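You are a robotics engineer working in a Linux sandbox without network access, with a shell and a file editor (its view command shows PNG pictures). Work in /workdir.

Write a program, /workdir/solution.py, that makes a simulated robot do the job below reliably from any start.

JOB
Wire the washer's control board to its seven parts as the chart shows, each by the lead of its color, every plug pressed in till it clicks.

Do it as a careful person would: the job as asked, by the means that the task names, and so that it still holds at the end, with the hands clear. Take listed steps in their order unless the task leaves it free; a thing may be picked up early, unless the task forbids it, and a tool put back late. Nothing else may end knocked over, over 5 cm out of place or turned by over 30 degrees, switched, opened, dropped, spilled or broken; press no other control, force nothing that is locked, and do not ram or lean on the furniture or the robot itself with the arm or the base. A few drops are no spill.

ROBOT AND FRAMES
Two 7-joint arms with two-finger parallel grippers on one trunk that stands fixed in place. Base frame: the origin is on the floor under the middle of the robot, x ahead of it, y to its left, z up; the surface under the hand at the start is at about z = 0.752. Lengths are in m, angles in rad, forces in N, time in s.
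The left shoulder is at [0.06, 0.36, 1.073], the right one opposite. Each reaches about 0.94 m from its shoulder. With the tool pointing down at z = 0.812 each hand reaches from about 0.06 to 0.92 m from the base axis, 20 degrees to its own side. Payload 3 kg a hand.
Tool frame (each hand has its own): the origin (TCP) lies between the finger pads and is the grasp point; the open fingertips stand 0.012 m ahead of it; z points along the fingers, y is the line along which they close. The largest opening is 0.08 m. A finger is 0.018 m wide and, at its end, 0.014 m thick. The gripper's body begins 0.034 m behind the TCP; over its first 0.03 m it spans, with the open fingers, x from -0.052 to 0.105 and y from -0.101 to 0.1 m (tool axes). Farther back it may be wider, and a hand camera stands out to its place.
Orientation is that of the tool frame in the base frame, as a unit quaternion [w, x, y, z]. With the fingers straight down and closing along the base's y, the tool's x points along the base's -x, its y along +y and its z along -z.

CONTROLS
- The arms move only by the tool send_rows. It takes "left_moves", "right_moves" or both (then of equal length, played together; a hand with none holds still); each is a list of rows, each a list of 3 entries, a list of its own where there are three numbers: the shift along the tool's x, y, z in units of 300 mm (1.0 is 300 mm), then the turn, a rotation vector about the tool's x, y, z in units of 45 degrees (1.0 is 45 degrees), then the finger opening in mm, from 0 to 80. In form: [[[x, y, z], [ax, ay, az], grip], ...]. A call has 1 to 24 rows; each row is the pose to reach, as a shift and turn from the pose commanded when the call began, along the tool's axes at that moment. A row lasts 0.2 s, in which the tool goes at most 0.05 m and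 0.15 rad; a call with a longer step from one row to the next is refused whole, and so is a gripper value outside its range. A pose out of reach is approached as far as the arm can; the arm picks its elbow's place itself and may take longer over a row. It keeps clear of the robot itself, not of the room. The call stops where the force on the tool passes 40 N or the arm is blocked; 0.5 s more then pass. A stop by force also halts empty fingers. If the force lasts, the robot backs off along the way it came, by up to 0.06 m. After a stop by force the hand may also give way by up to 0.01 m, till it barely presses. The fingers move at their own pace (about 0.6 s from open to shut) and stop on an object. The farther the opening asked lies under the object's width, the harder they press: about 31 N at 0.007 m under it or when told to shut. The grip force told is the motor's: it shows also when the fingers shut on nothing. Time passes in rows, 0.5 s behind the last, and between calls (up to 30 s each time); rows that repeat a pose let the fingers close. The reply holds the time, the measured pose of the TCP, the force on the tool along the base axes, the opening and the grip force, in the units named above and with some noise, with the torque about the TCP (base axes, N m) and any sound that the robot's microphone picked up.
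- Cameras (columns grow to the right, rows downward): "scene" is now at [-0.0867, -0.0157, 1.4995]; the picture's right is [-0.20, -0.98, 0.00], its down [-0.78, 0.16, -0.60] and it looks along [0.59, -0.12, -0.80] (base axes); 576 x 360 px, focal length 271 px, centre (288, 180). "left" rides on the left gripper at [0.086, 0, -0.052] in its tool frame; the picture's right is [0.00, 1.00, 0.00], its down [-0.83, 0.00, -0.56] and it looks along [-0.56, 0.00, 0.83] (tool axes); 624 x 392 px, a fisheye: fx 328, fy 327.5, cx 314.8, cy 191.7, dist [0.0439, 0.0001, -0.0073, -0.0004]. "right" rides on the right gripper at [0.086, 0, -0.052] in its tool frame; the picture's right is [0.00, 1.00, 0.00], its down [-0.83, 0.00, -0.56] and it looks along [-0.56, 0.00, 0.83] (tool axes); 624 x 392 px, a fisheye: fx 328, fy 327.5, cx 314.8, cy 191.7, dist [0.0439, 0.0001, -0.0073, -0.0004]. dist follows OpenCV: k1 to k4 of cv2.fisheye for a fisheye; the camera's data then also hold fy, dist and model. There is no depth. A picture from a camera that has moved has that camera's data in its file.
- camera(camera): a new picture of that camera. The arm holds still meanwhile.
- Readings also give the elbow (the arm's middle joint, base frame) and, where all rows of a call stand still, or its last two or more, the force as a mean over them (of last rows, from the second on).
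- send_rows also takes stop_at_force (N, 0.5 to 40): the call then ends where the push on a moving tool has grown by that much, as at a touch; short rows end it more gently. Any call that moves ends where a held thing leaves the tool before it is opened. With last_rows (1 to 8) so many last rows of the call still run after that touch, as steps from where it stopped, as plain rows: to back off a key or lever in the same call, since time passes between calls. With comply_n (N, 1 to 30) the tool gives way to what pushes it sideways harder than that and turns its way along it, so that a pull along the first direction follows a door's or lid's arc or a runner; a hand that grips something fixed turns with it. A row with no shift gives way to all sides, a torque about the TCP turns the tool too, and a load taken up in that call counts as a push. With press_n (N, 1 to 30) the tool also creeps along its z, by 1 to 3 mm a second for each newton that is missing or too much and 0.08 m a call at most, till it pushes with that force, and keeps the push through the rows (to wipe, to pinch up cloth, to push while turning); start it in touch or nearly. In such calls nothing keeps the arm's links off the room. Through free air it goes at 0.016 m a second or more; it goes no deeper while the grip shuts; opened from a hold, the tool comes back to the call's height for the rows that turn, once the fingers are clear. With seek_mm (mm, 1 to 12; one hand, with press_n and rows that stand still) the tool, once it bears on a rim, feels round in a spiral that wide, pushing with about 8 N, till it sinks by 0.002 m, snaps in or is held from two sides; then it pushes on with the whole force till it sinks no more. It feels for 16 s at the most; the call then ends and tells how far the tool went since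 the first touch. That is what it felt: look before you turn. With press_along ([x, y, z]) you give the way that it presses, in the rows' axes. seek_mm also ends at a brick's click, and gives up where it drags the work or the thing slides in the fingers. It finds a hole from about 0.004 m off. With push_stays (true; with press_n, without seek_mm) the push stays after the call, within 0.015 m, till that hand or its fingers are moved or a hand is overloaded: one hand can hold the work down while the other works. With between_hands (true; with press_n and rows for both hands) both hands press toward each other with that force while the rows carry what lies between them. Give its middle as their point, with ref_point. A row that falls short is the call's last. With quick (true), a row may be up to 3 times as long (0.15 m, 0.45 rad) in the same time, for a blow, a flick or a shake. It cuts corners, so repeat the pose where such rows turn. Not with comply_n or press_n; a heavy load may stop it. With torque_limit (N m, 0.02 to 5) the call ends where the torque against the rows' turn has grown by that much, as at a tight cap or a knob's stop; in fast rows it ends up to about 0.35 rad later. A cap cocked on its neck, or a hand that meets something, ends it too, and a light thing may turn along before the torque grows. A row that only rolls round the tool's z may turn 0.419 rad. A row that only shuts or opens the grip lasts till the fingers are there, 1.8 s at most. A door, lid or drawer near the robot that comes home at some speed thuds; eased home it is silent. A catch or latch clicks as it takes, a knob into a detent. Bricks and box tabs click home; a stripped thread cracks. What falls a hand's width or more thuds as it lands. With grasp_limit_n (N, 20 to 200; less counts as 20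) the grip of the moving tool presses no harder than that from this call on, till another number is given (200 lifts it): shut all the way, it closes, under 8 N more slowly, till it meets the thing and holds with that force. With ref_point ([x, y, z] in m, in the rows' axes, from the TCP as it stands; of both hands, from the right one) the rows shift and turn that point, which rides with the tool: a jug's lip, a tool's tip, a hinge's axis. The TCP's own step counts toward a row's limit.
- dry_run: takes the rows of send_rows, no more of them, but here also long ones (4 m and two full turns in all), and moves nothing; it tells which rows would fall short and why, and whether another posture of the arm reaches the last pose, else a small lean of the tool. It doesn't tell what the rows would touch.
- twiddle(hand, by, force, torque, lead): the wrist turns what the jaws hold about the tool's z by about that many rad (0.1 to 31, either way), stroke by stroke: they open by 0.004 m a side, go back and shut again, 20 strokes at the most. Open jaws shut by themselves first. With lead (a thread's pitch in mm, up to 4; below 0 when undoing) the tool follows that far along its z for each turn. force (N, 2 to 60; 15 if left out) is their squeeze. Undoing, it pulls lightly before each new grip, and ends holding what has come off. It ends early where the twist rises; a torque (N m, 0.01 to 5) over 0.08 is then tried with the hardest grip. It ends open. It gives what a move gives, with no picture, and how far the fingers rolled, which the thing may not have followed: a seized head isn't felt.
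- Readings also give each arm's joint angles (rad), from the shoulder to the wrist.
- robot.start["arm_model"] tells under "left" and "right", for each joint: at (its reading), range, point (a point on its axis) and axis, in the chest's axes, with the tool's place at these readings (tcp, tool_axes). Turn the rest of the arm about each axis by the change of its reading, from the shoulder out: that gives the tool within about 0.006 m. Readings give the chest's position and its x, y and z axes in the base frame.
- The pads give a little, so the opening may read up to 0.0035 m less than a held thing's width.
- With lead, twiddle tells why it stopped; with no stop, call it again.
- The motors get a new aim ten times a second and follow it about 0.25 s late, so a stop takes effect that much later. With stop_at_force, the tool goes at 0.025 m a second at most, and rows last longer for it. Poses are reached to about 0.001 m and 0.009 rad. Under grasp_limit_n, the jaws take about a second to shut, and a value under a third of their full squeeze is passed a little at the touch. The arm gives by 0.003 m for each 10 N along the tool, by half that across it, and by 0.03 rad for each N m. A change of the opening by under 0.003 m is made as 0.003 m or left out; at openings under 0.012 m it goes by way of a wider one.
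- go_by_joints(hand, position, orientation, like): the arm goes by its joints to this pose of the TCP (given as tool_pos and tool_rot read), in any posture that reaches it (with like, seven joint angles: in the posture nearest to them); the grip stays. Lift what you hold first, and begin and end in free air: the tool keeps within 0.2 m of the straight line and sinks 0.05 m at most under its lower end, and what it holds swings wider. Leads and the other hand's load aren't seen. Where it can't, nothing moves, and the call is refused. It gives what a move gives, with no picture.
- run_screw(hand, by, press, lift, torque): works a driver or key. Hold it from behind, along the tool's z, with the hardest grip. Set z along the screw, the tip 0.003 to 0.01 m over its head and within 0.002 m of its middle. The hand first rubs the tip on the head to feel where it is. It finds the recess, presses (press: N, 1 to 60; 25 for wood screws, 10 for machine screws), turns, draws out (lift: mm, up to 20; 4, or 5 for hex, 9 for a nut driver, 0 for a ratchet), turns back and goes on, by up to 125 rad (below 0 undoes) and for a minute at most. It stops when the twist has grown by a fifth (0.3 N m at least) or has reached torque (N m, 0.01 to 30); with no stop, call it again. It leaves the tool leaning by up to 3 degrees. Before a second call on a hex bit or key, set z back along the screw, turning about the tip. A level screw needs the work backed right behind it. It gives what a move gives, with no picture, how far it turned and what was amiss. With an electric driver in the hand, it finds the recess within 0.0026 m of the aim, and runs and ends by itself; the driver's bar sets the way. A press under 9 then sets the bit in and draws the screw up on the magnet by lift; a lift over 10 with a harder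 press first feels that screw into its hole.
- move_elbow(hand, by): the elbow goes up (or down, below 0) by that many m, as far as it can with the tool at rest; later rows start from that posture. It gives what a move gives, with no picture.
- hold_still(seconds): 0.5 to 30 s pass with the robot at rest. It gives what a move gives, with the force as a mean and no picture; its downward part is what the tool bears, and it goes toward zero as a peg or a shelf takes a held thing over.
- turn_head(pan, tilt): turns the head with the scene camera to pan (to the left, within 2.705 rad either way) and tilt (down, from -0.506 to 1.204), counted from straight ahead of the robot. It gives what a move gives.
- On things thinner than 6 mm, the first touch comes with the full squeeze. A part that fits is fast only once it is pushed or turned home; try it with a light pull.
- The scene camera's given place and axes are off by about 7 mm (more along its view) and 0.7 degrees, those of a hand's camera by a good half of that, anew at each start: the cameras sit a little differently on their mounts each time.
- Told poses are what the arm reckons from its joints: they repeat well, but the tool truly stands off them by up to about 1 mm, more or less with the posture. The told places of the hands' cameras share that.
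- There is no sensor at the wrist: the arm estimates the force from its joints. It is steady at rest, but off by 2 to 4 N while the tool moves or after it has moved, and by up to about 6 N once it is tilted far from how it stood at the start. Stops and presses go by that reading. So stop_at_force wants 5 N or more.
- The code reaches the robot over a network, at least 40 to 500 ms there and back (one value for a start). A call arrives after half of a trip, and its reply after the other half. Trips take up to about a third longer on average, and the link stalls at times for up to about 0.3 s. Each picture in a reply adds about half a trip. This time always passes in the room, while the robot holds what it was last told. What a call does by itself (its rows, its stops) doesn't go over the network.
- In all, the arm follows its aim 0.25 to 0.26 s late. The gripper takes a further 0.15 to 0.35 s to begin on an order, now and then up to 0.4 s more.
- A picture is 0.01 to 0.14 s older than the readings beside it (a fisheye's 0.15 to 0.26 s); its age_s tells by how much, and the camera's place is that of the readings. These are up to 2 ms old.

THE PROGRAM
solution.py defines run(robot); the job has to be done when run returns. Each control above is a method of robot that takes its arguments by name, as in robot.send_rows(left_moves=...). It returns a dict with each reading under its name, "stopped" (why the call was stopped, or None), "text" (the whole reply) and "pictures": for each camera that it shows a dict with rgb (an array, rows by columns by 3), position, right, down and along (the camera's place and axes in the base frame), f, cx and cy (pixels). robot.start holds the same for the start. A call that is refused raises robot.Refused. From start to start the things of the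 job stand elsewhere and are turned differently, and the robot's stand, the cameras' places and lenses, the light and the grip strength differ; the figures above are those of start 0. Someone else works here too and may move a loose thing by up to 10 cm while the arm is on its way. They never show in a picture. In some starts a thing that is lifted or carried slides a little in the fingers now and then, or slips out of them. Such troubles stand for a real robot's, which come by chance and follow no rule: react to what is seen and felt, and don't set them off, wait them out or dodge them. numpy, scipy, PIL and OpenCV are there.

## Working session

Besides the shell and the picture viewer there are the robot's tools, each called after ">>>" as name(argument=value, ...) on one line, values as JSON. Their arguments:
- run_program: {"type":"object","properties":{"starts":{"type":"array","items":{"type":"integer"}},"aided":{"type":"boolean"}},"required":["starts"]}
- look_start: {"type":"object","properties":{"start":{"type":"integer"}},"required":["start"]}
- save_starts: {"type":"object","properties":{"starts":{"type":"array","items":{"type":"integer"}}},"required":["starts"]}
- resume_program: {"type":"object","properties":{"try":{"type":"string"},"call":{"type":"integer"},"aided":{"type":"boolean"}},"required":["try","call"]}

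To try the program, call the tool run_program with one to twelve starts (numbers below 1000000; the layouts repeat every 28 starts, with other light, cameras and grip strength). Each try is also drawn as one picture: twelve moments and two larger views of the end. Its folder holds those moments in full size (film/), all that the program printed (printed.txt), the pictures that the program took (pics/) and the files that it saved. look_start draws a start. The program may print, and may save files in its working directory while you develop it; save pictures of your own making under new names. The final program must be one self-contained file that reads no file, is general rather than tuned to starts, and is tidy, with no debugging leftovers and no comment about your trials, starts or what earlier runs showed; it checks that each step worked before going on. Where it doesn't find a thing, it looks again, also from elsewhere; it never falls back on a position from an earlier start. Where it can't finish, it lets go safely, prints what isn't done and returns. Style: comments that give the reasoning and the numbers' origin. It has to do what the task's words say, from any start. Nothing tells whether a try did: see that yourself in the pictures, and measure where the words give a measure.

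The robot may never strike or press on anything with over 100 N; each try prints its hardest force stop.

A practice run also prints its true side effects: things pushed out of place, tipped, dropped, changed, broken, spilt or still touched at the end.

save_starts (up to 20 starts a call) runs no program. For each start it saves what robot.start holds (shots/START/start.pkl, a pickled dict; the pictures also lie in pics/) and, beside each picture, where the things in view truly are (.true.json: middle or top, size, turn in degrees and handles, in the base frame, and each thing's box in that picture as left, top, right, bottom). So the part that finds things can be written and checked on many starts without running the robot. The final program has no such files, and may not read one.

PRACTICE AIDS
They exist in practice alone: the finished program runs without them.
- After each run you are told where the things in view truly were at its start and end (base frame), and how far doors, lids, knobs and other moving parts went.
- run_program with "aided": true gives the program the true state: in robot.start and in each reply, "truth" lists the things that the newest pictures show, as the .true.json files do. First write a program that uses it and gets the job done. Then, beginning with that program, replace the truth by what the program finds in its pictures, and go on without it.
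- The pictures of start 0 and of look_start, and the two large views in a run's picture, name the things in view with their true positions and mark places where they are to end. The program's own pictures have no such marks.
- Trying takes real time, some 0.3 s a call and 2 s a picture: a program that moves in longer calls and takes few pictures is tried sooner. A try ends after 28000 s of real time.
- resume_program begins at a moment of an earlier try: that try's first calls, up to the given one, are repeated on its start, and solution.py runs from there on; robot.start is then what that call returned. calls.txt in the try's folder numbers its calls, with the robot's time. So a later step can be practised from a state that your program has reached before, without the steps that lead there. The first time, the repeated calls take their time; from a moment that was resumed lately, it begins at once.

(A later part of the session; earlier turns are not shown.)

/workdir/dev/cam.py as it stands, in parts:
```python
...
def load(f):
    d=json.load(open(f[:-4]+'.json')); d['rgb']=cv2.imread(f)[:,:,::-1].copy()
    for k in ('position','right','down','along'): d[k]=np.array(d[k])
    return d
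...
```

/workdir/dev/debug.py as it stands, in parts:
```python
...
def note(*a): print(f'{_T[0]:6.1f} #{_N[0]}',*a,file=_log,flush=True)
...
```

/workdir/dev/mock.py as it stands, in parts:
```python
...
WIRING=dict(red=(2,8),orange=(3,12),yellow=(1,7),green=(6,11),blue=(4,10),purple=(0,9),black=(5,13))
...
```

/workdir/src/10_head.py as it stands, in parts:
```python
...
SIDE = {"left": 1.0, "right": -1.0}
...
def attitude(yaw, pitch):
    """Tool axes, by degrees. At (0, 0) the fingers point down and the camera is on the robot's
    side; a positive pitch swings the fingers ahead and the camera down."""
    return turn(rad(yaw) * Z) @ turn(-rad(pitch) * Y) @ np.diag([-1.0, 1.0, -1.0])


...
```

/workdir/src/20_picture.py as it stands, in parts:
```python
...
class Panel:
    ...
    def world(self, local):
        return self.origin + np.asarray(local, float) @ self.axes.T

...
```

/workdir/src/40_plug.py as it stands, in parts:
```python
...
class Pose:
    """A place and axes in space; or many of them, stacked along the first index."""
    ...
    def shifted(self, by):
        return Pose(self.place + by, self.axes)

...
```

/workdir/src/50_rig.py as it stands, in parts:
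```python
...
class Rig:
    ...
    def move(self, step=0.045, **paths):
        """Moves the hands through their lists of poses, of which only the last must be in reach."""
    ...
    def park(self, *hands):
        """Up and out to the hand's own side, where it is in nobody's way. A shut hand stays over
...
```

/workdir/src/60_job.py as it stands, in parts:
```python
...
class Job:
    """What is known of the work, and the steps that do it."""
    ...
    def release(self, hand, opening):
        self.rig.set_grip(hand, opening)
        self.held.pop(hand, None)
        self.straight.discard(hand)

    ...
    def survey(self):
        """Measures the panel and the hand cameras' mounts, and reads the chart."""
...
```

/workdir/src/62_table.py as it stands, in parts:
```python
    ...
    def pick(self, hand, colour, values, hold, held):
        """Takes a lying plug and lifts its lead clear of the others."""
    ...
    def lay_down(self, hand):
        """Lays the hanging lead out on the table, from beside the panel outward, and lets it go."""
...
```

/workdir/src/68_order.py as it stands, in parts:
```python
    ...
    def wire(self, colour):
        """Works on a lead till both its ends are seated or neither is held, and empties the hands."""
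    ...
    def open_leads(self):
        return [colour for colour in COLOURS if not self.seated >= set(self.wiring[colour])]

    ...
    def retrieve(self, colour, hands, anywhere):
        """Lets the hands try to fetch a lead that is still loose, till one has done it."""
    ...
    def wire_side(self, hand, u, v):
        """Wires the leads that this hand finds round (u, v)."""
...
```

```bash
cd /workdir; cat src/64_hands* src/66_plugging* src/68_order*
```

```text
    # ------------------------------------------------------------------------ between the hands

    def high_place(self, hand):
        """Where this hand's plug is worked on while the other end hangs free. Both arms reach
        every pose that is needed within these bounds."""
        x, y, _ = self.panel.origin
        return np.array([np.clip(x + 0.03, 0.48, 0.58), np.clip(y + SIDE[hand] * 0.24, -0.27, 0.27), 1.26])

    def straighten(self, hand, colour, tip):
        """Takes the plug anew from behind, while the other hand holds its nose at tip."""
        rig, vise, side = self.rig, OTHER[hand], SIDE[hand]
        # The vise's fingertips stay 4 mm off the body, twice what the pictures may be off.
        plug = Pose(tip + side * (NOSE_LENGTH + 0.002) * Y, attitude(side * 90, -90))
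        level = Pose(tip, attitude(-side * 90, -90))
        upright, back = spun(level, -side * rad(90) * Z), -side * Y
        rig.grip[vise] = 34
        rig.move(0.035, **{hand: [hand_for(plug, self.held[hand])], vise: [upright.shifted(0.2 * back)]})
        try:
            rig.move(**{vise: [upright.shifted(0.045 * back)]})
            # The plug may have slid in the fingers, so both cameras look how it sits now.
            tool, views = rig.pose(hand), [(p, likeness(p, colour)) for p in [rig.look(camera) for camera in HANDS]]
            _, _, self.held[hand] = fit_plug(views, lambda values: tool @ gripped(values), self.held[hand],
                                             np.array([0.004, 0.004, 0.2]), trust=0.01)
            rig.move(0.015, **{hand: [hand_for(plug, self.held[hand])], vise: [upright.shifted(0.02 * back)]})
            rig.move(0.015, **{vise: [upright]})
            rig.set_grip(vise, 0)
            if not NOSE_NARROW - 0.002 < rig.width(vise) < BODY - 0.0015:       # the pads give about 1 mm
                raise Trouble("the nose was missed")
            rig.set_grip(hand, 32)
            # The width tells how the nose is rolled; its wide side has to end up along the tool's x.
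            jaws = upright if rig.width(vise) > (NOSE_WIDE + NOSE_NARROW) / 2 - 0.001 else level
            rig.move(**{hand: [hand_for(plug, in_hand(0))], vise: [jaws]})
            self.held[hand] = in_hand(0)
            if not self.shut_on_body(hand):
                raise Trouble("the plug was missed in the vise")
            self.straight.add(hand)
        finally:
            rig.set_grip(hand, 0)
            rig.set_grip(vise, 34)
            off_nose = rig.pose(vise).shifted(0.02 * back)
            rig.move(**{vise: [off_nose, upright.shifted(0.045 * back), upright.shifted(0.16 * back)]})

    def grasp_in_air(self, hand, plug):
        """The handiest way to take a hanging plug, as (the pose before, the grasp, held)."""
        ways = []
        for slant in (52, 40):          # at more slant, the hand's camera would meet the vise
            for quarter in range(4):
                held, face = in_hand(slant, 0.003), spun(plug, quarter * rad(90) * Z)
                grasp = hand_for(face, held)
                x, _, z = grasp.axes[2]         # the way the cable rises, in the tool frame
                if (z > -0.2 or x < z) and self.has_room(grasp):       # it passes the hand's back
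                    cost = apart(grasp, Pose(grasp.place, attitude(-SIDE[hand] * 70, 52)))[1] + (slant < 50) / 2
                    ways.append((cost, grasp.shifted(0.05 * face.axes[:, 0]), grasp, held))
        for _, before, grasp, held in sorted(ways, key=lambda way: way[0]):
            if self.rig.reaches(hand, [before, grasp]):
                return before, grasp, held
        raise Trouble("the hanging plug cannot be reached")

    def catch(self, hand, colour):
        """Takes the plug that hangs from the other hand. Their backs face each other, so the cable
        will run between them in a plain arch, without a twist."""
        rig, other, side = self.rig, OTHER[hand], SIDE[hand]
        top = self.high_place(other)
        guess = top + [0, side * 0.02, -0.28]
        # A plug that was held before hangs askew from a kink; further tries turn it another way.
        facing = side * (90, 90, 20, -50, 150)[self.tries["catch", colour] % 5]
        self.tries["catch", colour] += 1
        rig.grip[hand] = 70
        # Down first, then round: the other way the cable would wind round a finger.
        closing = rig.pose(other).axes[:, 1]
        yaw = np.degrees(np.arctan2(-closing[0], closing[1]))
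        wait = Pose(guess + [-0.03, side * 0.26, 0.1], attitude(-side * 50, 40))
        rig.move(0.035, **{other: [Pose(top, attitude(yaw, 0)), Pose(top, attitude(facing, 0))], hand: [wait, wait]})
        pictures = [rig.view(hand, guess, 0.2, -side * yaw, 45) for yaw in (50, 90)]
        views, span = [(p, likeness(p, colour)) for p in pictures], np.arange(-0.09, 0.091, 0.003)
        plug, score, values = loose_plug(views, guess + np.stack(np.meshgrid(span, span, span), -1).reshape(-1, 3))
        if score < 0.5:
            raise Trouble("no plug hangs there")
        if self.tries[colour] < 5 and any(hangs_from(plug, pictures, c) for c in self.loose_leads() if c != colour):
            rig.park(hand)
            self.lay_down(other)        # it would fall between the sockets, where it is hard to get at
            raise Trouble("a second lead has come along")
        before = self.grasp_in_air(hand, plug)[0]
        rig.move(**{hand: [before.shifted(0.04 * unit(before.place - plug.place)), before]})
        picture = rig.look(hand)
        plug, _, _ = fit_plug(views + [(picture, likeness(picture, colour))], loose, values, LOOSE_SPREAD)
        before, grasp, held = self.grasp_in_air(hand, plug)
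        rig.grip[hand] = 44
        rig.move(0.02, **{hand: [before, grasp]})
        if not self.shut_on_body(hand):
            rig.set_grip(hand, 44)
            rig.move(**{hand: [before]})
            raise Trouble("the hanging plug was missed")
        self.held[hand] = held

    def let_hang(self, hand):
        """Lowers this hand's plug till it nearly hangs from the other hand, and lets it go."""
        rig, other, side = self.rig, OTHER[hand], SIDE[hand]
        top, mine, theirs = self.high_place(other), attitude(-side * 90, 0), attitude(side * 90, 25)
        here, there = rig.pose(hand).place, rig.pose(other).place
        middle = np.r_[(here + there)[:2] / 2, 1.1]
        # The hands part before they come level, or the lower one's body would meet the upper.
        for half in ([0, side * 0.09, (here - there)[2] / 4], [0, side * 0.09, 0]):
            rig.play({hand: rig.arms[hand].within_reach(Pose(middle + half, mine)),
                      other: rig.arms[other].within_reach(Pose(middle - half, theirs))}, 0.03)
        # A cable that is looped round a finger comes taut early; the plug is then let go there.
        rig.play({hand: Pose(top + [0, side * 0.14, -0.2], mine), other: Pose(top, theirs)}, 0.01, stop_at_force=10)
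        self.release(hand, 50)
        rig.move(**{hand: [rig.pose(hand).shifted([0, side * 0.14, 0.04])]})

    # ------------------------------------------------------------------------ plugging in

    def socket_of(self, hand, colour):
        """The part goes to the arm on its side, since the other may not reach it."""
        board, part = self.wiring[colour]
        return part if SIDE[hand] * (self.panel.sockets[part, 1] + 1e-6) > 0 else board

    def home(self, hand, socket):
        """The tool's pose with a straight plug seated. The cable leaves at the hand's back and keeps
        that bend, so the back is turned to the other row: then no cable falls over a socket."""
        poses = [hand_for(Pose(self.panel.sockets[socket], attitude(self.panel.yaw + yaw, 0)), in_hand(0))
                 for yaw in (0, 180)]
        return poses[socket >= 7 and self.clears_chart(poses[1])]

    def bring(self, hand, socket):
        """Carries a straight plug to over its socket."""
        rig, other, side = self.rig, OTHER[hand], SIDE[hand]
        home, now = self.home(hand, socket), rig.pose(hand)
        over, above = home.shifted(Z * 0.06), rig.arms[hand].within_reach(home.shifted(Z * 0.17))
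        if apart(now, over)[0] < 0.06:
            return
        if other in self.held:
            # The other hand follows 0.18 m aside: the cable is 0.28 m long, and the hands need 0.13 m.
            wait = Pose(self.panel.world([0.075, SOCKETS[socket, 1] - side * 0.18, 0.18]), attitude(side * 90, 25))
            beside = Pose([now.place[0], now.place[1] - side * 0.18, 1.02], wait.axes)
            rig.move(0.035, **{hand: [Pose(np.r_[now.place[:2], 1.1], now.axes), above, over],
                               other: [beside, wait.shifted(Z * 0.08), wait]})
        else:
            rig.park(other)
            # Down first, then round, with the cable hanging clear of the fingers.
            place = now.place + [0, -side * 0.03, -0.03]
            turning = [rig.arms[hand].within_reach(Pose(place, axes)) for axes in (attitude(side * 55, 0), home.axes)]
            rig.move(0.035, **{hand: turning + [above.shifted(Z * -0.05), over]})

    def press(self, hand, force, **options):
        """Presses down, and tells whether a plug clicked."""
        rows = {hand + "_moves": [[[0, 0, 0], [0, 0, 0], 0]] * 8}
        self.rig.call("send_rows", **rows, press_n=force, **options)
        return self.rig.heard("snap")

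    def press_hard(self, hand):
        """The arm bends aside under load and jams the nose, so here the hand gives way sideways."""
        clicked = self.press(hand, 30, comply_n=2)
        self.press(hand, 1, comply_n=2)
        return clicked

    def withdraw(self, hand):
        """Lets a seated plug go; the fingers open just enough to pass it, as its neighbours stand close."""
        self.release(hand, 26)
        now = self.rig.pose(hand)
        self.rig.move(0.02, **{hand: [now.shifted(Z * 0.05), self.rig.arms[hand].within_reach(now.shifted(Z * 0.14))]})

    def insert(self, hand, colour):
        """Presses this hand's straight plug into its socket till it clicks, and lets it go."""
        rig, socket = self.rig, self.socket_of(hand, colour)
        home = self.home(hand, socket)
        self.bring(hand, socket)
        self.tries[socket] += 1
        rig.move(0.02, **{hand: [home.shifted(Z * (NOSE_LENGTH + 0.02))]})
        if self.tries[socket] % 2 == 0:
            # A cable may lie across the hole: the nose comes down 10 mm beside it and sweeps it off.
            aside = self.panel.axes @ [0.01 if socket >= 7 else -0.01, 0.01 if self.tries[socket] % 4 else -0.01, 0]
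            rig.move(**{hand: [rig.pose(hand).shifted(aside)]})
            rig.feel(hand, home.shifted(aside + Z * (NOSE_LENGTH - 0.004)), 6)
            mouth = Pose(np.r_[home.place[:2], rig.pose(hand).place[2] + 0.002], home.axes)
            rig.move(0.005, **{hand: [mouth.shifted(aside), mouth.shifted(-0.4 * aside), mouth]})
        left = rig.feel(hand, home, 6, enough=NOSE_LENGTH)
        if self.has_lost_plug(hand):
            rig.play({hand: rig.pose(hand).shifted(Z * 0.06)}, 0.01)
            raise Trouble("the plug slipped out on the way")
        # Push fits take up to 25 N. Where the nose is held up over the mouth, something lies there.
        clicked = left < NOSE_LENGTH + 0.004 and self.press(hand, 27, seek_mm=4)
        if not clicked and rig.pose(hand).place[2] - home.place[2] < NOSE_LENGTH - 0.003:
            clicked = self.press_hard(hand)
        if not clicked:
            rig.play({hand: rig.pose(hand).shifted(Z * 0.03)}, 0.01)
            if self.tries[socket] % 2 == 0:         # it may have slid in the fingers: back to the vise
                self.straight.discard(hand)
            raise Trouble("the plug did not click")
        self.seated.add(socket)
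        self.withdraw(hand)

    def grip_seated(self, hand, socket):
        """Grips the plug in a socket from above, and tells whether there was one."""
        rig, grasp = self.rig, self.home(hand, socket)
        rig.park(*HANDS)
        rig.grip[hand] = 28
        rig.move(**{hand: [rig.arms[hand].within_reach(grasp.shifted(Z * 0.2)), grasp.shifted(Z * 0.05)]})
        if rig.feel(hand, grasp, 10) > 0.004:
            raise Trouble("something lies in the fingers' way")
        if self.shut_on_body(hand):
            return True
        self.withdraw(hand)
        return False

    def unplug(self, hand, colour):
        """Draws a lead out again whose other end got loose: hanging, that end can be caught."""
        rig, socket = self.rig, self.socket_of(hand, colour)
        if not self.grip_seated(hand, socket):
            self.inspect()
            raise Trouble("the seated plug was missed")
        popped, grasp = rig.popped, rig.pose(hand)
        rig.play({hand: grasp.shifted(Z * 0.025)}, 0.004)
        rig.popped = popped         # this one was meant
        if rig.pose(hand).place[2] - grasp.place[2] < NOSE_LENGTH:
            self.withdraw(hand)
            self.doubtful.add(socket)
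            raise Trouble("the plug does not come out")
        self.held[hand] = in_hand(0)
        self.seated.discard(socket)
        rig.move(0.02, **{hand: [rig.arms[hand].within_reach(grasp.shifted(Z * 0.38))]})

    def inspect(self):
        """Looks whether the plugs that clicked are still in their sockets, and feels for those in
        doubt, pressing them once more."""
        rig, pictures = self.rig, []
        if rig.popped:
            self.doubtful, rig.popped = set(self.seated), False
        for hand in HANDS:
            rig.park(OTHER[hand])
            rig.grip[hand] = 80
            pictures.append(rig.view(hand, self.panel.world([0.11, SIDE[hand] * 0.06, 0.05]), 0.3, self.panel.yaw, -15))
        for colour in COLOURS:
            for hand in HANDS:
                socket = self.socket_of(hand, colour)
                plug = Pose(self.panel.sockets[[socket]], [attitude(self.panel.yaw, 0)])
                # Cables across a plug may hide two thirds of its outline; an empty socket has none.
                seen = max(outline_score([(p, likeness(p, colour))], plug, 0.003)[0] for p in pictures) > 0.22
                if socket in self.seated and (socket in self.doubtful or not seen):
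                    self.doubtful.add(socket)
                    with suppress(Trouble):
                        if self.grip_seated(hand, socket):
                            self.press_hard(hand)
                            self.withdraw(hand)
                        else:
                            self.seated.discard(socket)
                        self.doubtful.discard(socket)
        rig.park(*HANDS)

    # ------------------------------------------------------------------------ the order of work

    def advance(self, colour):
        """Does the next step on this lead, whatever became of the last; False when there is none."""
        rig = self.rig
        for hand in list(self.held):
            if self.has_lost_plug(hand):
                self.slips += 1
                self.release(hand, 40)
        holders = list(self.held)
        seated = [hand for hand in HANDS if self.socket_of(hand, colour) in self.seated]
        if not holders:
            if len(seated) != 1:
                return False
            self.unplug(seated[0], colour)
            return True
        hand, side = holders[0], SIDE[holders[0]]
        if hand in self.straight and (seated or len(holders) == 2):
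            self.insert(hand, colour)
        elif len(holders) == 2:
            self.let_hang(hand)
        elif seated:
            # 0.22 m over the seated plug, the cable is still slack and the hands clear the panel.
            _, v, height = SOCKETS[self.socket_of(seated[0], colour)]
            tip = self.panel.world([0.075, v - side * 0.03, height + 0.22])
            holder = Pose(tip + side * 0.03 * Y, attitude(side * 90, -38))
            tip += rig.arms[hand].within_reach(holder).place - holder.place
            if rig.pose(hand).axes[1, 2] * side > -0.4:         # not yet facing the other hand
                rig.move(**{OTHER[hand]: [Pose(tip + [-0.02, -side * 0.25, 0.04], attitude(0, 0))]})
                halfway = rig.arms[hand].within_reach(Pose(tip + [0, side * 0.06, -0.02], attitude(0, 0)))
                rig.move(0.035, **{hand: [halfway]})
            self.straighten(hand, colour, tip)
        elif hand in self.straight or self.held[hand] is None:
            self.catch(OTHER[hand], colour)
        else:
            self.straighten(hand, colour, self.high_place(hand))
        return True

    def step_back(self, colour):
        """Gives up one grip, so that the lead gets into a simpler state."""
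        rig, hand = self.rig, next(iter(self.held))
        if len(self.held) == 2:
            self.let_hang(hand)
        elif self.seated & set(self.wiring[colour]):
            # The seated end ties the lead to the panel, so the plug is set down between the rows.
            over = Pose(self.panel.world([0.075, SOCKETS[list(self.wiring[colour]), 1].mean(), 0.2]), attitude(0, 0))
            rig.park(OTHER[hand])
            rig.play({hand: rig.arms[hand].within_reach(over)})
            rig.feel(hand, rig.pose(hand).shifted(-0.11 * Z), 8)
            self.release(hand, 40)
        else:
            self.lay_down(hand)

    def wire(self, colour):
        """Works on a lead till both its ends are seated or neither is held, and empties the hands."""
        troubles = 0
        for _ in range(40):         # a lead takes five steps if all goes well
            try:
                if troubles >= 5 and self.held:
                    troubles = 0
                    self.step_back(colour)
                elif self.must_stop() or not self.advance(colour):
                    break
            except Trouble:
                troubles += 1
                self.setbacks += 1
                # Parking restores an arm's posture, but a hand that the cable ties has to stay.
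                tied = len(self.held) == 2 or self.seated & set(self.wiring[colour])
                if troubles % 2 == 0:
                    self.rig.park(*[hand for hand in HANDS if not (tied and hand in self.held)])
        for _ in range(4):
            if self.held:
                with suppress(Trouble):
                    self.step_back(colour)
        for hand in list(self.held):
            self.release(hand, 40)
        self.rig.park(*HANDS)

    def must_stop(self):
        """After four times the three minutes that each lead needs, or where the room is narrower than reckoned."""
        return self.rig.reading["time"] > 5000 or self.rig.bumps > 8

    def open_leads(self):
        return [colour for colour in COLOURS if not self.seated >= set(self.wiring[colour])]

    def loose_leads(self):
        return [colour for colour in COLOURS if not self.seated & set(self.wiring[colour])]

    def retrieve(self, colour, hands, anywhere):
        """Lets the hands try to fetch a lead that is still loose, till one has done it."""
        for hand in hands:
            for _ in range(3):
                try:
                    if colour not in self.loose_leads() or self.must_stop() or self.fetch(hand, colour, anywhere):
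                        return
                    break
                except Trouble:
                    self.setbacks += 1
                finally:
                    self.rig.park(hand)

    def wire_side(self, hand, u, v):
        """Wires the leads that this hand finds round (u, v)."""
        for _ in range(16):
            if not self.loose_leads() or self.must_stop():
                break
            plan = self.plan_grasp(hand, self.lying_near(hand, u, v))
            if not plan:
                break
            colour = plan[0]
            try:
                self.pick(hand, *plan)
            except Trouble:
                self.setbacks += 1
            if self.held:
                self.wire(colour)
                self.retrieve(colour, (hand, OTHER[hand]), anywhere=False)
            elif self.tries[colour] % 5 == 0:       # its plugs lie badly: laid out anew, they may lie better
                self.rig.park(hand)
                self.retrieve(colour, [hand], anywhere=True)
            self.rig.park(hand)
        self.rig.park(hand)

    def wire_all(self):
        """The leads lie to both sides of the panel; later rounds look from nearer and farther too."""
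        for u, v in ((0.08, 0.33), (0.0, 0.2), (0.15, 0.45)) * 2:
            for hand in HANDS:
                self.wire_side(hand, u, SIDE[hand] * v)
            self.inspect()
            for colour in self.open_leads():
                self.wire(colour)
                self.retrieve(colour, self.random.permutation(HANDS).tolist(), anywhere=True)
            if self.must_stop() or not (self.open_leads() or self.doubtful):
                return


def run(robot):
    job = Job(robot)
    try:
        job.survey()
        job.wire_all()
    except Trouble as trouble:
        print("Stopped:", trouble)
    if job.wiring is None:
        print("Not done: no lead is plugged in.")
    elif job.open_leads():
        print("Not done: these leads are not plugged in at both ends:", ", ".join(job.open_leads()))
    elif job.doubtful:
        print("Not sure that every plug still sits fast.")
    else:
        print("All seven leads are plugged in.")
    print(f"Steps that failed on the way: {job.setbacks}. Plugs that slipped from the fingers: {job.slips}. "
          f"Touches of an arm on the room: {job.rig.bumps}.")
```

```bash
cd /workdir; cat dev/t44.py; echo ------; cat dev/e19.py; echo ------; cat dev/e15.py; echo -----; cat dev/e14.py; echo -----; cat dev/debug.py; cat dev/mk.sh
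```

```text
__name__='x'; exec(open('/workdir/dev/mock.py').read()); sys.path.insert(0,'/workdir/dev')
exec(open('/workdir/src/30_colour.py').read())
from tp import index
run='034_start2033'; S=pickle.load(open(f'/workdir/dev/state_{run}.pkl','rb')); I={n:f for n,t,f in index(run)}
j,f=job_for(0,np.array([.455,-.1])); j.panel=Panel(*S['panel']); j.chart=Panel(*S['chart']); j.seated=set(range(14))-{0,9}; h='left'
for k in HANDS: j.rig.arms[k].limit=ROOM+SIDE[k]*-.1; j.rig.arms[k].sill=SILL+[.455,-.1]
j.rig.park(*HANDS)
ps=[Picture(raw(I[n]),S['mount'][h],S['white'][h]) for n in (776,778,780,751)]; bare=[Picture(d,S['mount'][h],S['white'][h]) for d in S['bare'][h]]
for pp in (ps[:3],ps):
    C={c:cable_points(pp,bare,j.panel,c) for c in COLOURS}; c=C.pop('purple'); L=j.panel.local(c); print(len(c),np.percentile(L[:,2],[0,10,50,90,100]))
    for cc in (c,c[L[:,2]<.02]):
        t=time.time(); w=j.grasp_cable(h,'purple',cc,np.concatenate(list(C.values()))); print(time.time()-t,w and (j.panel.local(w[0].place),w[0].axes[:,1],w[0].axes[:,2],w[1]))
------
# fetch experiment: every lead is fetched by its cable; pictures after the release
def run(robot):
    j=Job(robot); rig=j.rig; j.survey()
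    ld=Job.lay_down
    def l(self,hand):
        note('WIDTH',rig.width(hand)); robot.camera(camera='scene'); ld(self,hand); robot.camera(camera='scene'); rig.look(hand); note('LAID',_K[hand])
    Job.lay_down=l
    for hand,cs in (('right',('black','purple','red')),('left',('blue','orange','yellow','green'))):
        robot.turn_head(pan=SIDE[hand]*.55,tilt=.8)
        for c in cs+cs[:2]: j.retrieve(c,[hand],True)
------
# twin experiment: each lead's plugs are first pushed together, then the program has to get it; after the pick it is laid away
_pick=Job.pick; _seen=set(); _done=set()
def _pk(self,hand,colour,values,hold,held):
    rig=self.rig
    if colour not in _seen:
        _seen.add(colour)
        ends=[v for c,n,v in _LAST[0] if n==colour and not np.allclose(v,values)]
        if ends:
            self.take(hand,colour,values,hold)
            d=np.r_[ends[0][:2]-values[:2],0]; d=d-unit(d)*.0165; P=rig.pose(hand)
            rig.move(.01,**{hand:[P.shifted(d+.002*Z)]}); rig.set_grip(hand,19); rig.move(.02,**{hand:[P.shifted(d+.05*Z)]})
            # the finger has shoved the twin on: squeeze both together
            rig.set_grip(hand,75); c=P.shifted(d+unit(d)*.014)
            rig.move(**{hand:[c.shifted(.04*Z)]}); rig.feel(hand,c.shifted(.002*Z),8); rig.set_grip(hand,34); rig.set_grip(hand,50); rig.move(.02,**{hand:[c.shifted(.08*Z)]})
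            note('TWINNED',colour); raise Trouble('twinned')
    _pick(self,hand,colour,values,hold,held)
    note('GOT',colour,self.tries[colour])
Job.pick=_pk
_LAST=[None]; _ln=Job.lying_near
def _ln2(self,*a):
    _LAST[0]=_ln(self,*a); return _LAST[0]
Job.lying_near=_ln2
-----
# random-slip experiment: up to four times a held plug is let fall after a random move
_J=[None]; _init=Job.__init__
def _i(self,robot):
    _init(self,robot); _J[0]=self
    self.dice=np.random.default_rng(int(robot.start['pictures']['scene']['rgb'].sum())); self.drops=0
Job.__init__=_i
_p3=Rig.play
def _p4(self,goals,*a,**k):
    r=_p3(self,goals,*a,**k); j=_J[0]
    for h in goals:
        if h in j.held and self.grip[h]==0 and self.width(h)>.012 and j.drops<4 and j.dice.random()<.015:
            import sys
            f=sys._getframe(1); names=[]
            while f: names.append(f.f_code.co_name); f=f.f_back
            j.drops+=1; note('TROUBLE DROP',h,_C[0],list(j.held),[n for n in names if n[0]!='_' and n not in('g','move')][:2],np.round(j.panel.local(self.pose(h).place),2))
            self.set_grip(h,30); self.call('hold_still',seconds=1); self.set_grip(h,0)
    return r
Rig.play=_p4
-----

# ---- debug hooks (development builds only)
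import time as _time, pickle as _pickle
_log=open('log.txt','w'); _T=[0.0]; _N=[0]; _fits=[]; _K={'left':0,'right':0}
np.set_printoptions(precision=4,suppress=True,linewidth=200)
def note(*a): print(f'{_T[0]:6.1f} #{_N[0]}',*a,file=_log,flush=True)
_call=Rig.call
def _c(self,control,**k):
    try: r=_call(self,control,**k)
    except Trouble as t: note('   REFUSED',t); raise
    _T[0]=r['time']; _N[0]+=1
    f={h:np.round(r[h+'_wrist_force']) for h in HANDS}
    low=min(r[h+'_elbow'][2] for h in HANDS)
    if low<0.9: note('   ELBOW',r['left_elbow'],r['right_elbow'])
    if 'leant' in r['text']: note('   LEANT',control,r['text'][r['text'].index('leant')-40:][:200])
    if control=='go_by_joints':
        h=k['hand']; note('   swing',h,'off',np.round(1000*np.linalg.norm(np.array(r[h+'_tool_pos'])-k['position']),1),'dq',np.round(np.abs(np.array(r[h+'_joint angles'])-k['like']).max(),2),r['stopped'])
    elif r['stopped'] or r.get('heard') or control!='send_rows' or 'press_n' in k or max(np.linalg.norm(v) for v in f.values())>12:
        note('  ',control,[x[0] for x in k if x[-5:]=='moves'],'stopped:',str(r['stopped']).split('; the commanded')[0].replace('the force on the tool changed by as much as was asked','TOUCH').replace('it sank and bears again, or is held from two sides','SANK'),'heard:',r.get('heard'),f['left'],f['right'],[l for l in r['text'].split('\n') if not l.startswith(('left_','right_','chest','head','time','heard','stopped','left joint','right joint'))])
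    return r
Rig.call=_c
_look=Rig.look; _reach=Rig.reaches
_pics=[]
def _l(self,hand):
    import sys
    p=_look(self,hand); _N[0]+=1; _K[hand]+=1; p.name=f'{hand}{_K[hand]}'; p.cal=(self.mount[hand],self.white[hand])
    f=sys._getframe(1)
    while f.f_code.co_name in('view','look_down','<listcomp>'): f=f.f_back
    _pics.append((p.name,f.f_code.co_name,_C[0],_N[0],p.cal,{h:(self.pose(h).place,self.pose(h).axes) for h in HANDS})); _pickle.dump(_pics,open('pics.pkl','wb'))
    return p
Rig.look=_l
_sg=Rig.set_grip
def _s(self,hand,o):
    _sg(self,hand,o)
    if o==0: note('   shut',hand,round(self.width(hand)*1000,1))
Rig.set_grip=_s
_fit=fit_plug
def fit_plug(views,poses,start,spread,*a,**k):
    P,sc,v=_fit(views,poses,start,spread,*a,**k)
    import sys; who=sys._getframe(1).f_code.co_name
    if who=='<genexpr>': who=sys._getframe(2).f_code.co_name
    if who not in('lying_plugs','<listcomp>','loose_plug'):
        note('   fit',who,[getattr(w[0],'name','') for w in views],round(sc,2),'start',np.round(start,4),'->',np.round(v,4))
        _fits.append(dict(who=who,views=[(w[0].name,w[0].cal) for w in views],place=P.place,axes=P.axes,score=sc,values=v,start=start,colour=_C[0]))
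        _pickle.dump(_fits,open('fits.pkl','wb'))
    return P,sc,v
_C=[None]
def _wrap(name):
    f=getattr(Job,name)
    def g(self,*a,**k):
        note(name,*[x for x in a if isinstance(x,(str,int,np.ndarray))])
        for x in a:
            if isinstance(x,str) and x in COLOURS: _C[0]=x
        try: return f(self,*a,**k)
        except Trouble as t: note(' TROUBLE in',name,':',t); raise
    setattr(Job,name,g)
for _n in ('survey','take','pick','let_hang','lay_down','step_back','draw_aside','straighten','catch','insert','unplug','wire','inspect','fetch','grip_seated'):
    if hasattr(Job,_n): _wrap(_n)
_cal=calibrate
def calibrate(*a):
    r=_cal(*a); note('calibrate',r and r[0].values); return r
_play=Rig.play
def _p(self,paths,*a,**k):
    r=_play(self,paths,*a,**k)
    if r:
        for h in paths: note('   play',h,'miss',np.round((self.pose(h).place-paths[h].place)*1000,1),np.round(turn_vector(self.pose(h).axes@paths[h].axes.T),3),*([] if 'as was asked' in r else [self.reading[h+'_wrist_force'],self.reading[h+'_joint angles'],r[:60]]))
    return r
Rig.play=_p
_la=Job.lying_near
def _la2(self,*a):
    r=_la(self,*a); note('lying',a[:3],[(round(float(c),2),n,np.round(v,3).tolist()) for c,n,v in r]); return r
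Job.lying_near=_la2

_pg=Job.plan_grasp
def _pg2(self,*a):
    n=_N[0]; r=_pg(self,*a); note('plan',r and (r[0],r[1],r[3]),'dry runs',_N[0]-n); return r
Job.plan_grasp=_pg2
_fp=find_panel
def find_panel(p):
    r=_fp(p); note('holes',round(float(r[1]),1)); return r
_sv=Job.survey
def _sv2(self):
    _sv(self); _pickle.dump(dict(panel=self.panel.values,chart=self.chart.values,wiring=self.wiring,mount=self.rig.mount,white=self.rig.white),open('survey.pkl','wb'))
Job.survey=_sv2
_lp=loose_plug
def loose_plug(views,places):
    P,sc,v=_lp(views,places); note('   fit loose',[getattr(w[0],'name','') for w in views],round(sc,2),np.round(v,4)); return P,sc,v
_call2=Rig.call; _Q=[]
def _c2(self,control,**k):
    import sys
    q0={h:self.reading[h+'_joint angles'] for h in HANDS}; p0={h:(self.pose(h).place,self.pose(h).axes) for h in HANDS}
    r=_call2(self,control,**k)
    f=sys._getframe(1); names=[]
    while f: names.append(f.f_code.co_name); f=f.f_back
    _Q.append(dict(n=_N[0],control=control,k=k,q0=q0,p0=p0,q1={h:r[h+'_joint angles'] for h in HANDS},elbow={h:r[h+'_elbow'] for h in HANDS},stopped=r['stopped'],who=[n for n in names if n[0]!='_' and n!='g'][:5],text=r['text'] if control!='send_rows' or 'short' in r['text'] else ''))
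    if len(_Q)%50==0: _pickle.dump(_Q,open('calls.pkl','wb'))
    return r
Rig.call=_c2

_br=Job.bring
def _br2(self,hand,socket):
    _br(self,hand,socket)
    if self.tries[socket]: self.rig.look(hand)
Job.bring=_br2
_run=run
def run(robot):
    _run(robot)
    _pickle.dump(_Q,open('calls.pkl','wb'))
    for c in ('scene',): robot.camera(camera=c)

_gc=Job.grasp_cable
def _gc2(self,hand,colour,cable,others):
    w=_gc(self,hand,colour,cable,others); g=w and w[0]; note('   cable',len(cable),len(others),g and (self.panel.local(g.place),g.axes[:,1],g.axes[:,2],w[1])); return w
Job.grasp_cable=_gc2
#!/bin/bash
# mk.sh [extra files]: concatenates src/* (and the extra dev files) into solution.py
cd /workdir; cat src/*.py "$@" > solution.py; python3 -m py_compile solution.py && rm -rf __pycache__ && wc -l solution.py
```

```bash
cd /workdir; nproc; free -g | head -2; df -h . | tail -1; ls shots | tr '\n' ' '; python3 - <<'E'
import pickle,glob
for k in range(28):
    try:
        s=pickle.load(open(f'shots/{k}/start.pkl','rb')); print(k,s['left_tool_pos'],s['right_tool_pos'])
    except Exception as e: print(k,e)
E
cat dev/mock.py; ls runs | cut -c1-3 | uniq -c
```

```text
2
               total        used        free      shared  buff/cache   available
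Mem:               3           0           2           0           0           3
/dev/vda        252G  7.4G   74G  10% /
0 1 10 11 12 13 14 15 16 17 18 19 2 20 21 22 23 24 25 26 27 3 4 5 6 7 8 9 0 [0.6699, 0.1774, 1.0125] [0.5277, -0.2563, 1.0681]
1 [0.5025, 0.2275, 1.0096] [0.5846, -0.195, 1.029]
2 [0.5864, 0.1933, 1.0524] [0.5023, -0.1954, 1.064]
3 [0.5534, 0.2035, 0.998] [0.5992, -0.3006, 1.1017]
4 [0.5049, 0.2651, 1.0249] [0.5195, -0.1491, 1.0391]
5 [0.6024, 0.3126, 1.0661] [0.6447, -0.2379, 1.0096]
6 [0.5369, 0.2601, 1.0352] [0.5186, -0.2036, 1.0865]
7 [0.5157, 0.2584, 1.1011] [0.4757, -0.2204, 1.0974]
8 [0.4827, 0.2228, 1.0861] [0.5087, -0.2246, 1.0322]
9 [0.5388, 0.1846, 1.012] [0.5819, -0.3897, 1.0109]
10 [0.5534, 0.2111, 1.0848] [0.6301, -0.2008, 1.0978]
11 [0.6128, 0.1491, 1.0061] [0.491, -0.2771, 1.0556]
12 [0.5219, 0.1051, 1.0113] [0.5265, -0.3742, 1.082]
13 [0.5843, 0.1532, 1.0352] [0.6016, -0.3198, 1.0564]
14 [0.5532, 0.121, 1.0114] [0.5854, -0.3142, 1.0108]
15 [0.5085, 0.2321, 1.0637] [0.6355, -0.2728, 0.9966]
16 [0.5105, 0.1399, 1.0444] [0.5668, -0.3011, 1.0136]
17 [0.6114, 0.1301, 1.0717] [0.5135, -0.3778, 1.0219]
18 [0.5412, 0.1013, 1.0158] [0.5294, -0.379, 1.0048]
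19 [0.561, 0.1914, 1.0089] [0.4971, -0.3297, 1.0085]
20 [0.622, 0.2334, 1.0141] [0.4961, -0.211, 1.0182]
21 [0.5059, 0.1783, 1.0567] [0.618, -0.2983, 1.0406]
22 [0.5351, 0.129, 1.0047] [0.4914, -0.2761, 1.0628]
23 [0.6291, 0.2434, 1.0633] [0.5829, -0.292, 1.0303]
24 [0.4086, 0.0349, 1.0676] [0.5091, -0.3805, 1.0707]
25 [0.5487, 0.3018, 1.0814] [0.4999, -0.1876, 1.0194]
26 [0.602, 0.2638, 1.0991] [0.5352, -0.1905, 1.0896]
27 [0.5459, 0.1085, 1.0056] [0.4125, -0.3838, 1.0144]
# offline run of the choreography on the arm model (no vision, no leads)
exec(open('/workdir/dev/off.py').read())
ST=pickle.load(open('/workdir/shots/0/start.pkl','rb'))
WIRING=dict(red=(2,8),orange=(3,12),yellow=(1,7),green=(6,11),blue=(4,10),purple=(0,9),black=(5,13))
class Fake:
    class Refused(Exception): pass
    def __init__(s,start,py):
        s.start=dict(start); s.A={h:Arm(start,h) for h in HANDS}; s.q={h:np.array(start[h+'_joint angles']) for h in HANDS}; s.w={h:.08 for h in HANDS}
        s.px,s.py=py; s.sill=9; s.out=-9; s.swings=0; s.log=[]; s.calls=0; s.start.update(s.reply()); s.low=9
    def pose(s,h): return s.A[h].links(s.q[h][None])[0].first()
    def reply(s,heard=None):
        r=dict(stopped=None,heard=heard,text='',time=0)
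        for h in HANDS:
            P=s.pose(h); r[h+'_tool_pos']=P.place; r[h+'_tool_rot']=np.roll(Rotation.from_matrix(P.axes).as_quat(),1); r[h+'_joint angles']=s.q[h].copy(); r[h+'_grip_width']=s.w[h]
        return r
    def note(s,h):
        T,P,A=s.A[h].links(s.q[h][None]); sd=SIDE[h]
        o=max((sd*P[0,[3,5],1]+.065*abs(A[0,[3,5],1])+.065).max(),(sd*T.first().point(HAND_POINTS)[:,1]).max())-sd*s.py
        if h=='left': s.sill=min(s.sill,np.linalg.norm(np.maximum(((P[0,1]+.075*A[0,1])[:2]-s.px*X[:2]-s.py*Y[:2]-SILL)*[1,-1],0))-.065)
        s.out=max(s.out,o); s.low=min(s.low,P[0,3,2])
    def send_rows(s,**k):
        s.calls+=1
        hs=[h for h in HANDS if h+'_moves' in k]; P={h:s.pose(h) for h in hs}
        for i in range(len(k[hs[0]+'_moves'])):
            bad=False
            for h in hs:
                r=k[h+'_moves'][i]; g=P[h]@Pose(np.array(r[0])*.3,turn(np.array(r[1])*rad(45)))
                s.q[h]=s.A[h].toward(s.q[h][None],g)[0][0]; s.w[h]=max(r[2]/1000,s.shut[h]) if r[2]==0 else r[2]/1000; s.note(h)
                a,b=apart(s.pose(h),g)
                if a>.003 or b>.02:
                    s.q[h]=s.A[h].toward(s.q[h][None],g)[0][0]; a,b=apart(s.pose(h),g); bad|=a>.003 or b>.02
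            if bad: break
        return s.reply('snap' if 'press_n' in k else None)
    shut={'left':.0155,'right':.0155}
    def go_by_joints(s,hand,position,orientation,like):
        g=Pose(position,Rotation.from_quat(np.roll(orientation,-1)).as_matrix()); q=np.array(like,float)[None]
        for _ in range(5): q=s.A[hand].toward(q,g)[0]
        q0=s.q[hand]; big=abs(q[0]-q0).max()>.5
        for t in np.linspace(0,1,8 if big else 2)[1:]: s.q[hand]=q0+t*(q[0]-q0); s.note(hand)
        if big: s.log.append(('reset',hand,np.round(q0,1).tolist()))
        s.swings+=1; return s.reply()
    def hold_still(s,seconds): return s.reply()
_w=Rig.width
def width(self,hand):
    if sys._getframe(1).f_code.co_name=='straighten' and self.robot.w[hand]<.02: return self.robot.nose
    return _w(self,hand)
Rig.width=width; Rig.look=lambda self,hand:None
likeness=lambda *a,**k:None
RND=np.random.default_rng(1)
def fit_plug(views,poses,start,spread,trust=0): return poses(start[None]).first(),.9,start
KINK=[0]
def loose_plug(views,places):
    a=RND.uniform(0,6.3); v=np.r_[places.mean(0)+RND.normal(0,.012,3),RND.uniform(0,2),KINK[0]*np.cos(a),KINK[0]*np.sin(a)]; return loose(v[None]).first(),.9,v
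def layout(s):
    st=pickle.load(open(f'/workdir/shots/{s}/start.pkl','rb')); pn,_=find_panel(Picture(st['pictures']['scene']))
    return st,np.round((pn.values[:2]-[.005,0])*20)/20+[.005,0]
def job_for(s,xy=None):
    st,p=layout(s); p=p if xy is None else xy
    f=Fake(st,p); j=Job(f); j.panel=Panel(*p,.7395,0); j.chart=Panel(p[0]+.36,p[1],.74,0); j.wiring=WIRING
    return j,f
_play=Rig.play
def play(self,goals,*a,**k):
    r=_play(self,goals,*a,**k)
    if r:
        fr=sys._getframe(1)
        while fr.f_code.co_name in('move','feel'): fr=fr.f_back
        h='left' if 'left' in r else 'right'
        self.robot.log.append((fr.f_code.co_name,fr.f_lineno,r[4:22],np.round(goals[h].place,2).tolist(),np.round(self.robot.q[h],1).tolist()))
    return r
Rig.play=play
def lead(j,f,hand,colour,values):
    f.nose=RND.choice([.0075,.011]); f.log.append(colour)
    j.look_down(hand,j.panel.world([.08,SIDE[hand]*.33,0]),.42); j.look_down(hand,np.r_[values[0],values[1]+SIDE[hand]*.085,.74],.24)
    plan=j.plan_grasp(hand,[(0,colour,values)])
    if not plan: f.log.append('NO PLAN'); return
    if plan[-1] is None: f.log.append('loose')
    try: j.pick(hand,*plan)
    except Trouble as t: f.log.append(('pick',str(t)))
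    try: j.wire(colour)
    except Trouble as t: f.log.append(('WIRE',str(t))); j.held={}; j.straight=set(); j.rig.park(*HANDS)
def whole(xy,s=0):
    j,f=job_for(s,xy)
    for h in HANDS: j.rig.arms[h].limit=ROOM+SIDE[h]*xy[1]; j.rig.arms[h].sill=SILL+xy
    j.rig.park(*HANDS)
    for hand,colour,u in (('left','blue',-.08),('left','orange',.03),('left','yellow',.12),('left','green',.24),('right','purple',-.08),('right','red',.05),('right','black',.15)):
        sd=SIDE[hand]; lead(j,f,hand,colour,np.array([xy[0]+u+RND.normal(0,.02),xy[1]+sd*RND.uniform(.25,.34),-sd*rad(90)+RND.uniform(-.5,.5)]))
    out=[];c=None
    for l in f.log:
        if l in COLOURS: c=l
        elif not out or (c,l[:3])!=(out[-1][0],out[-1][1][:3]): out.append((c,l))
    print(xy,'out',round(f.out,3),'sill',round(f.sill,3),'low',round(f.low,2),'swings',f.swings,'calls',f.calls,'open',j.open_leads())
    for o in out[:int(os.environ.get('N',6))]: print('    ',o)
if __name__=='__main__':
    for xy in eval(sys.argv[1]) if len(sys.argv)>1 else [(.355,.05),(.405,-.15),(.605,-.1),(.605,0),(.505,-.1)]: whole(np.array(xy))
      1 003
      1 004
      1 005
      1 006
      1 007
      1 008
      8 009
      1 010
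      1 011
      2 012
      2 013
      8 014
     12 015
      6 016
      6 017
     10 018
      2 019
     10 020
      2 021
      1 022
      6 023
      1 024
      4 025
     12 026
      8 027
     12 028
     12 029
      8 030
      4 031
      4 032
      6 033
     12 034
      1 035
      5 036
```

```bash
cd /workdir; python3 - <<'E'
import pickle
T={k:pickle.load(open(f'shots/{k}/start.pkl','rb'))['left_tool_pos'] for k in range(28)}
e15=open('dev/e15.py').read().replace('Job.pick=_pk\n','')
e19=open('dev/e19.py').read().replace('def run(robot)','def _fetch_test(robot)')
open('dev/e20.py','w').write(f'''
_TAB={T}
'''+e15+e19+'''
def _twin_test(robot,hand):
    Job.pick=_pk; j=Job(robot); j.survey(); j.wire_side(hand,.08,SIDE[hand]*.33); j.wire_side(hand,.0,SIDE[hand]*.2); print(j.open_leads(),j.setbacks)
def _gap_test(robot,hand,colour):
    sv=Job.survey; ld=Job.lay_down
    def gap(self,hand):
        rig,side=self.rig,SIDE[hand]
        path=[Pose(self.panel.world([.075,side*v,h]),attitude(0,0)) for v,h in ((.3,.42),(-.06,.42),(-.06,.2),(0,.13),(.06,.09))]
        rig.move(.02,**{hand:path}); self.release(hand,36); rig.move(**{hand:[path[-1].shifted(.12*Z)]}); robot.camera(camera='scene'); note('GAP')
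        Job.lay_down=ld
    def s(self):
        sv(self); Job.lay_down=gap; self.retrieve(colour,[hand],True); Job.lay_down=ld
    Job.survey=s; _run2(robot)
_run2=run
def run(robot):
    k=min(_TAB,key=lambda k:np.linalg.norm(np.subtract(_TAB[k],robot.start['left_tool_pos']))); note('layout',k)
    if k in(15,16,19,23): _fetch_test(robot)
    elif k in(12,9): _twin_test(robot,'right')
    elif k in(22,4): _twin_test(robot,'left')
    elif k in(17,25): _gap_test(robot,'right','purple')
    elif k==24: _gap_test(robot,'right','black')
    else: _gap_test(robot,'left','green')
''')
E
dev/mk.sh; N=4 python3 dev/mock.py; dev/mk.sh dev/debug.py dev/e20.py
```

```text
1523 solution.py
1692 solution.pyTraceback (most recent call last):
  File "/workdir/dev/mock.py", line 94, in <module>
    for xy in eval(sys.argv[1]) if len(sys.argv)>1 else [(.355,.05),(.405,-.15),(.605,-.1),(.605,0),(.505,-.1)]: whole(np.array(xy))
                                                                                                                 ~~~~~^^^^^^^^^^^^^^
  File "/workdir/dev/mock.py", line 86, in whole
    sd=SIDE[hand]; lead(j,f,hand,colour,np.array([xy[0]+u+RND.normal(0,.02),xy[1]+sd*RND.uniform(.25,.34),-sd*rad(90)+RND.uniform(-.5,.5)]))
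                   ~~~~^^^^^^^^^^^^^^^^^^^^^^^^^^^^^^^^^^^^^^^^^^^^^^^^^^^^^^^^^^^^^^^^^^^^^^^^^^^^^^^^^^^^^^^^^^^^^^^^^^^^^^^^^^^^^^^^^^^^^
  File "/workdir/dev/mock.py", line 77, in lead
    try: j.pick(hand,*plan)
         ~~~~~~^^^^^^^^^^^^
  File "<string>", line 1022, in pick
  File "<string>", line 993, in take
  File "<string>", line 963, in crowding
  File "<string>", line 344, in point
ValueError: matmul: Input operand 0 does not have enough dimensions (has 0, gufunc core with signature (n?,k),(k,m?)->(n?,m?) requires 1)
```

```bash
cd /workdir; python3 - <<'E'
s=open('dev/mock.py').read()
s=s.replace("j.wiring=WIRING\n","j.wiring=WIRING; j.taken=np.zeros((1,3))\n").replace("RND=np.random","hangs_from=lambda *a:False\nRND=np.random")
s=s.replace("    try: j.wire(colour)\n","""    if os.environ.get('LAY'):
        try: j.lay_down(hand); j.rig.park(hand); j.pick(hand,*plan)
        except Trouble as t: f.log.append(('LAY',str(t)))
    try: j.wire(colour)
""")
open('dev/mock.py','w').write(s)
E
dev/mk.sh; LAY=1 N=5 python3 dev/mock.py; dev/mk.sh dev/debug.py dev/e20.py
```

```text
1523 solution.py
[0.355 0.05 ] out 0.688 sill 0.205 low 1.08 swings 122 calls 691 open []
     ('purple', 'loose')
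     ('purple', ('pick', 1034, 'right hand fell sh', [0.31, -0.34, 0.88], [-0.8, -0.9, 1.4, 3.0, 1.3, 0.9, 1.4]))
[ 0.405 -0.15 ] out 0.706 sill 0.022 low 1.14 swings 135 calls 674 open []
[ 0.605 -0.1  ] out 0.69 sill 0.035 low 1.08 swings 40 calls 676 open []
[0.605 0.   ] out 0.688 sill 0.135 low 1.08 swings 45 calls 676 open []
[ 0.505 -0.1  ] out 0.693 sill 0.035 low 1.08 swings 65 calls 676 open []
1692 solution.py
```

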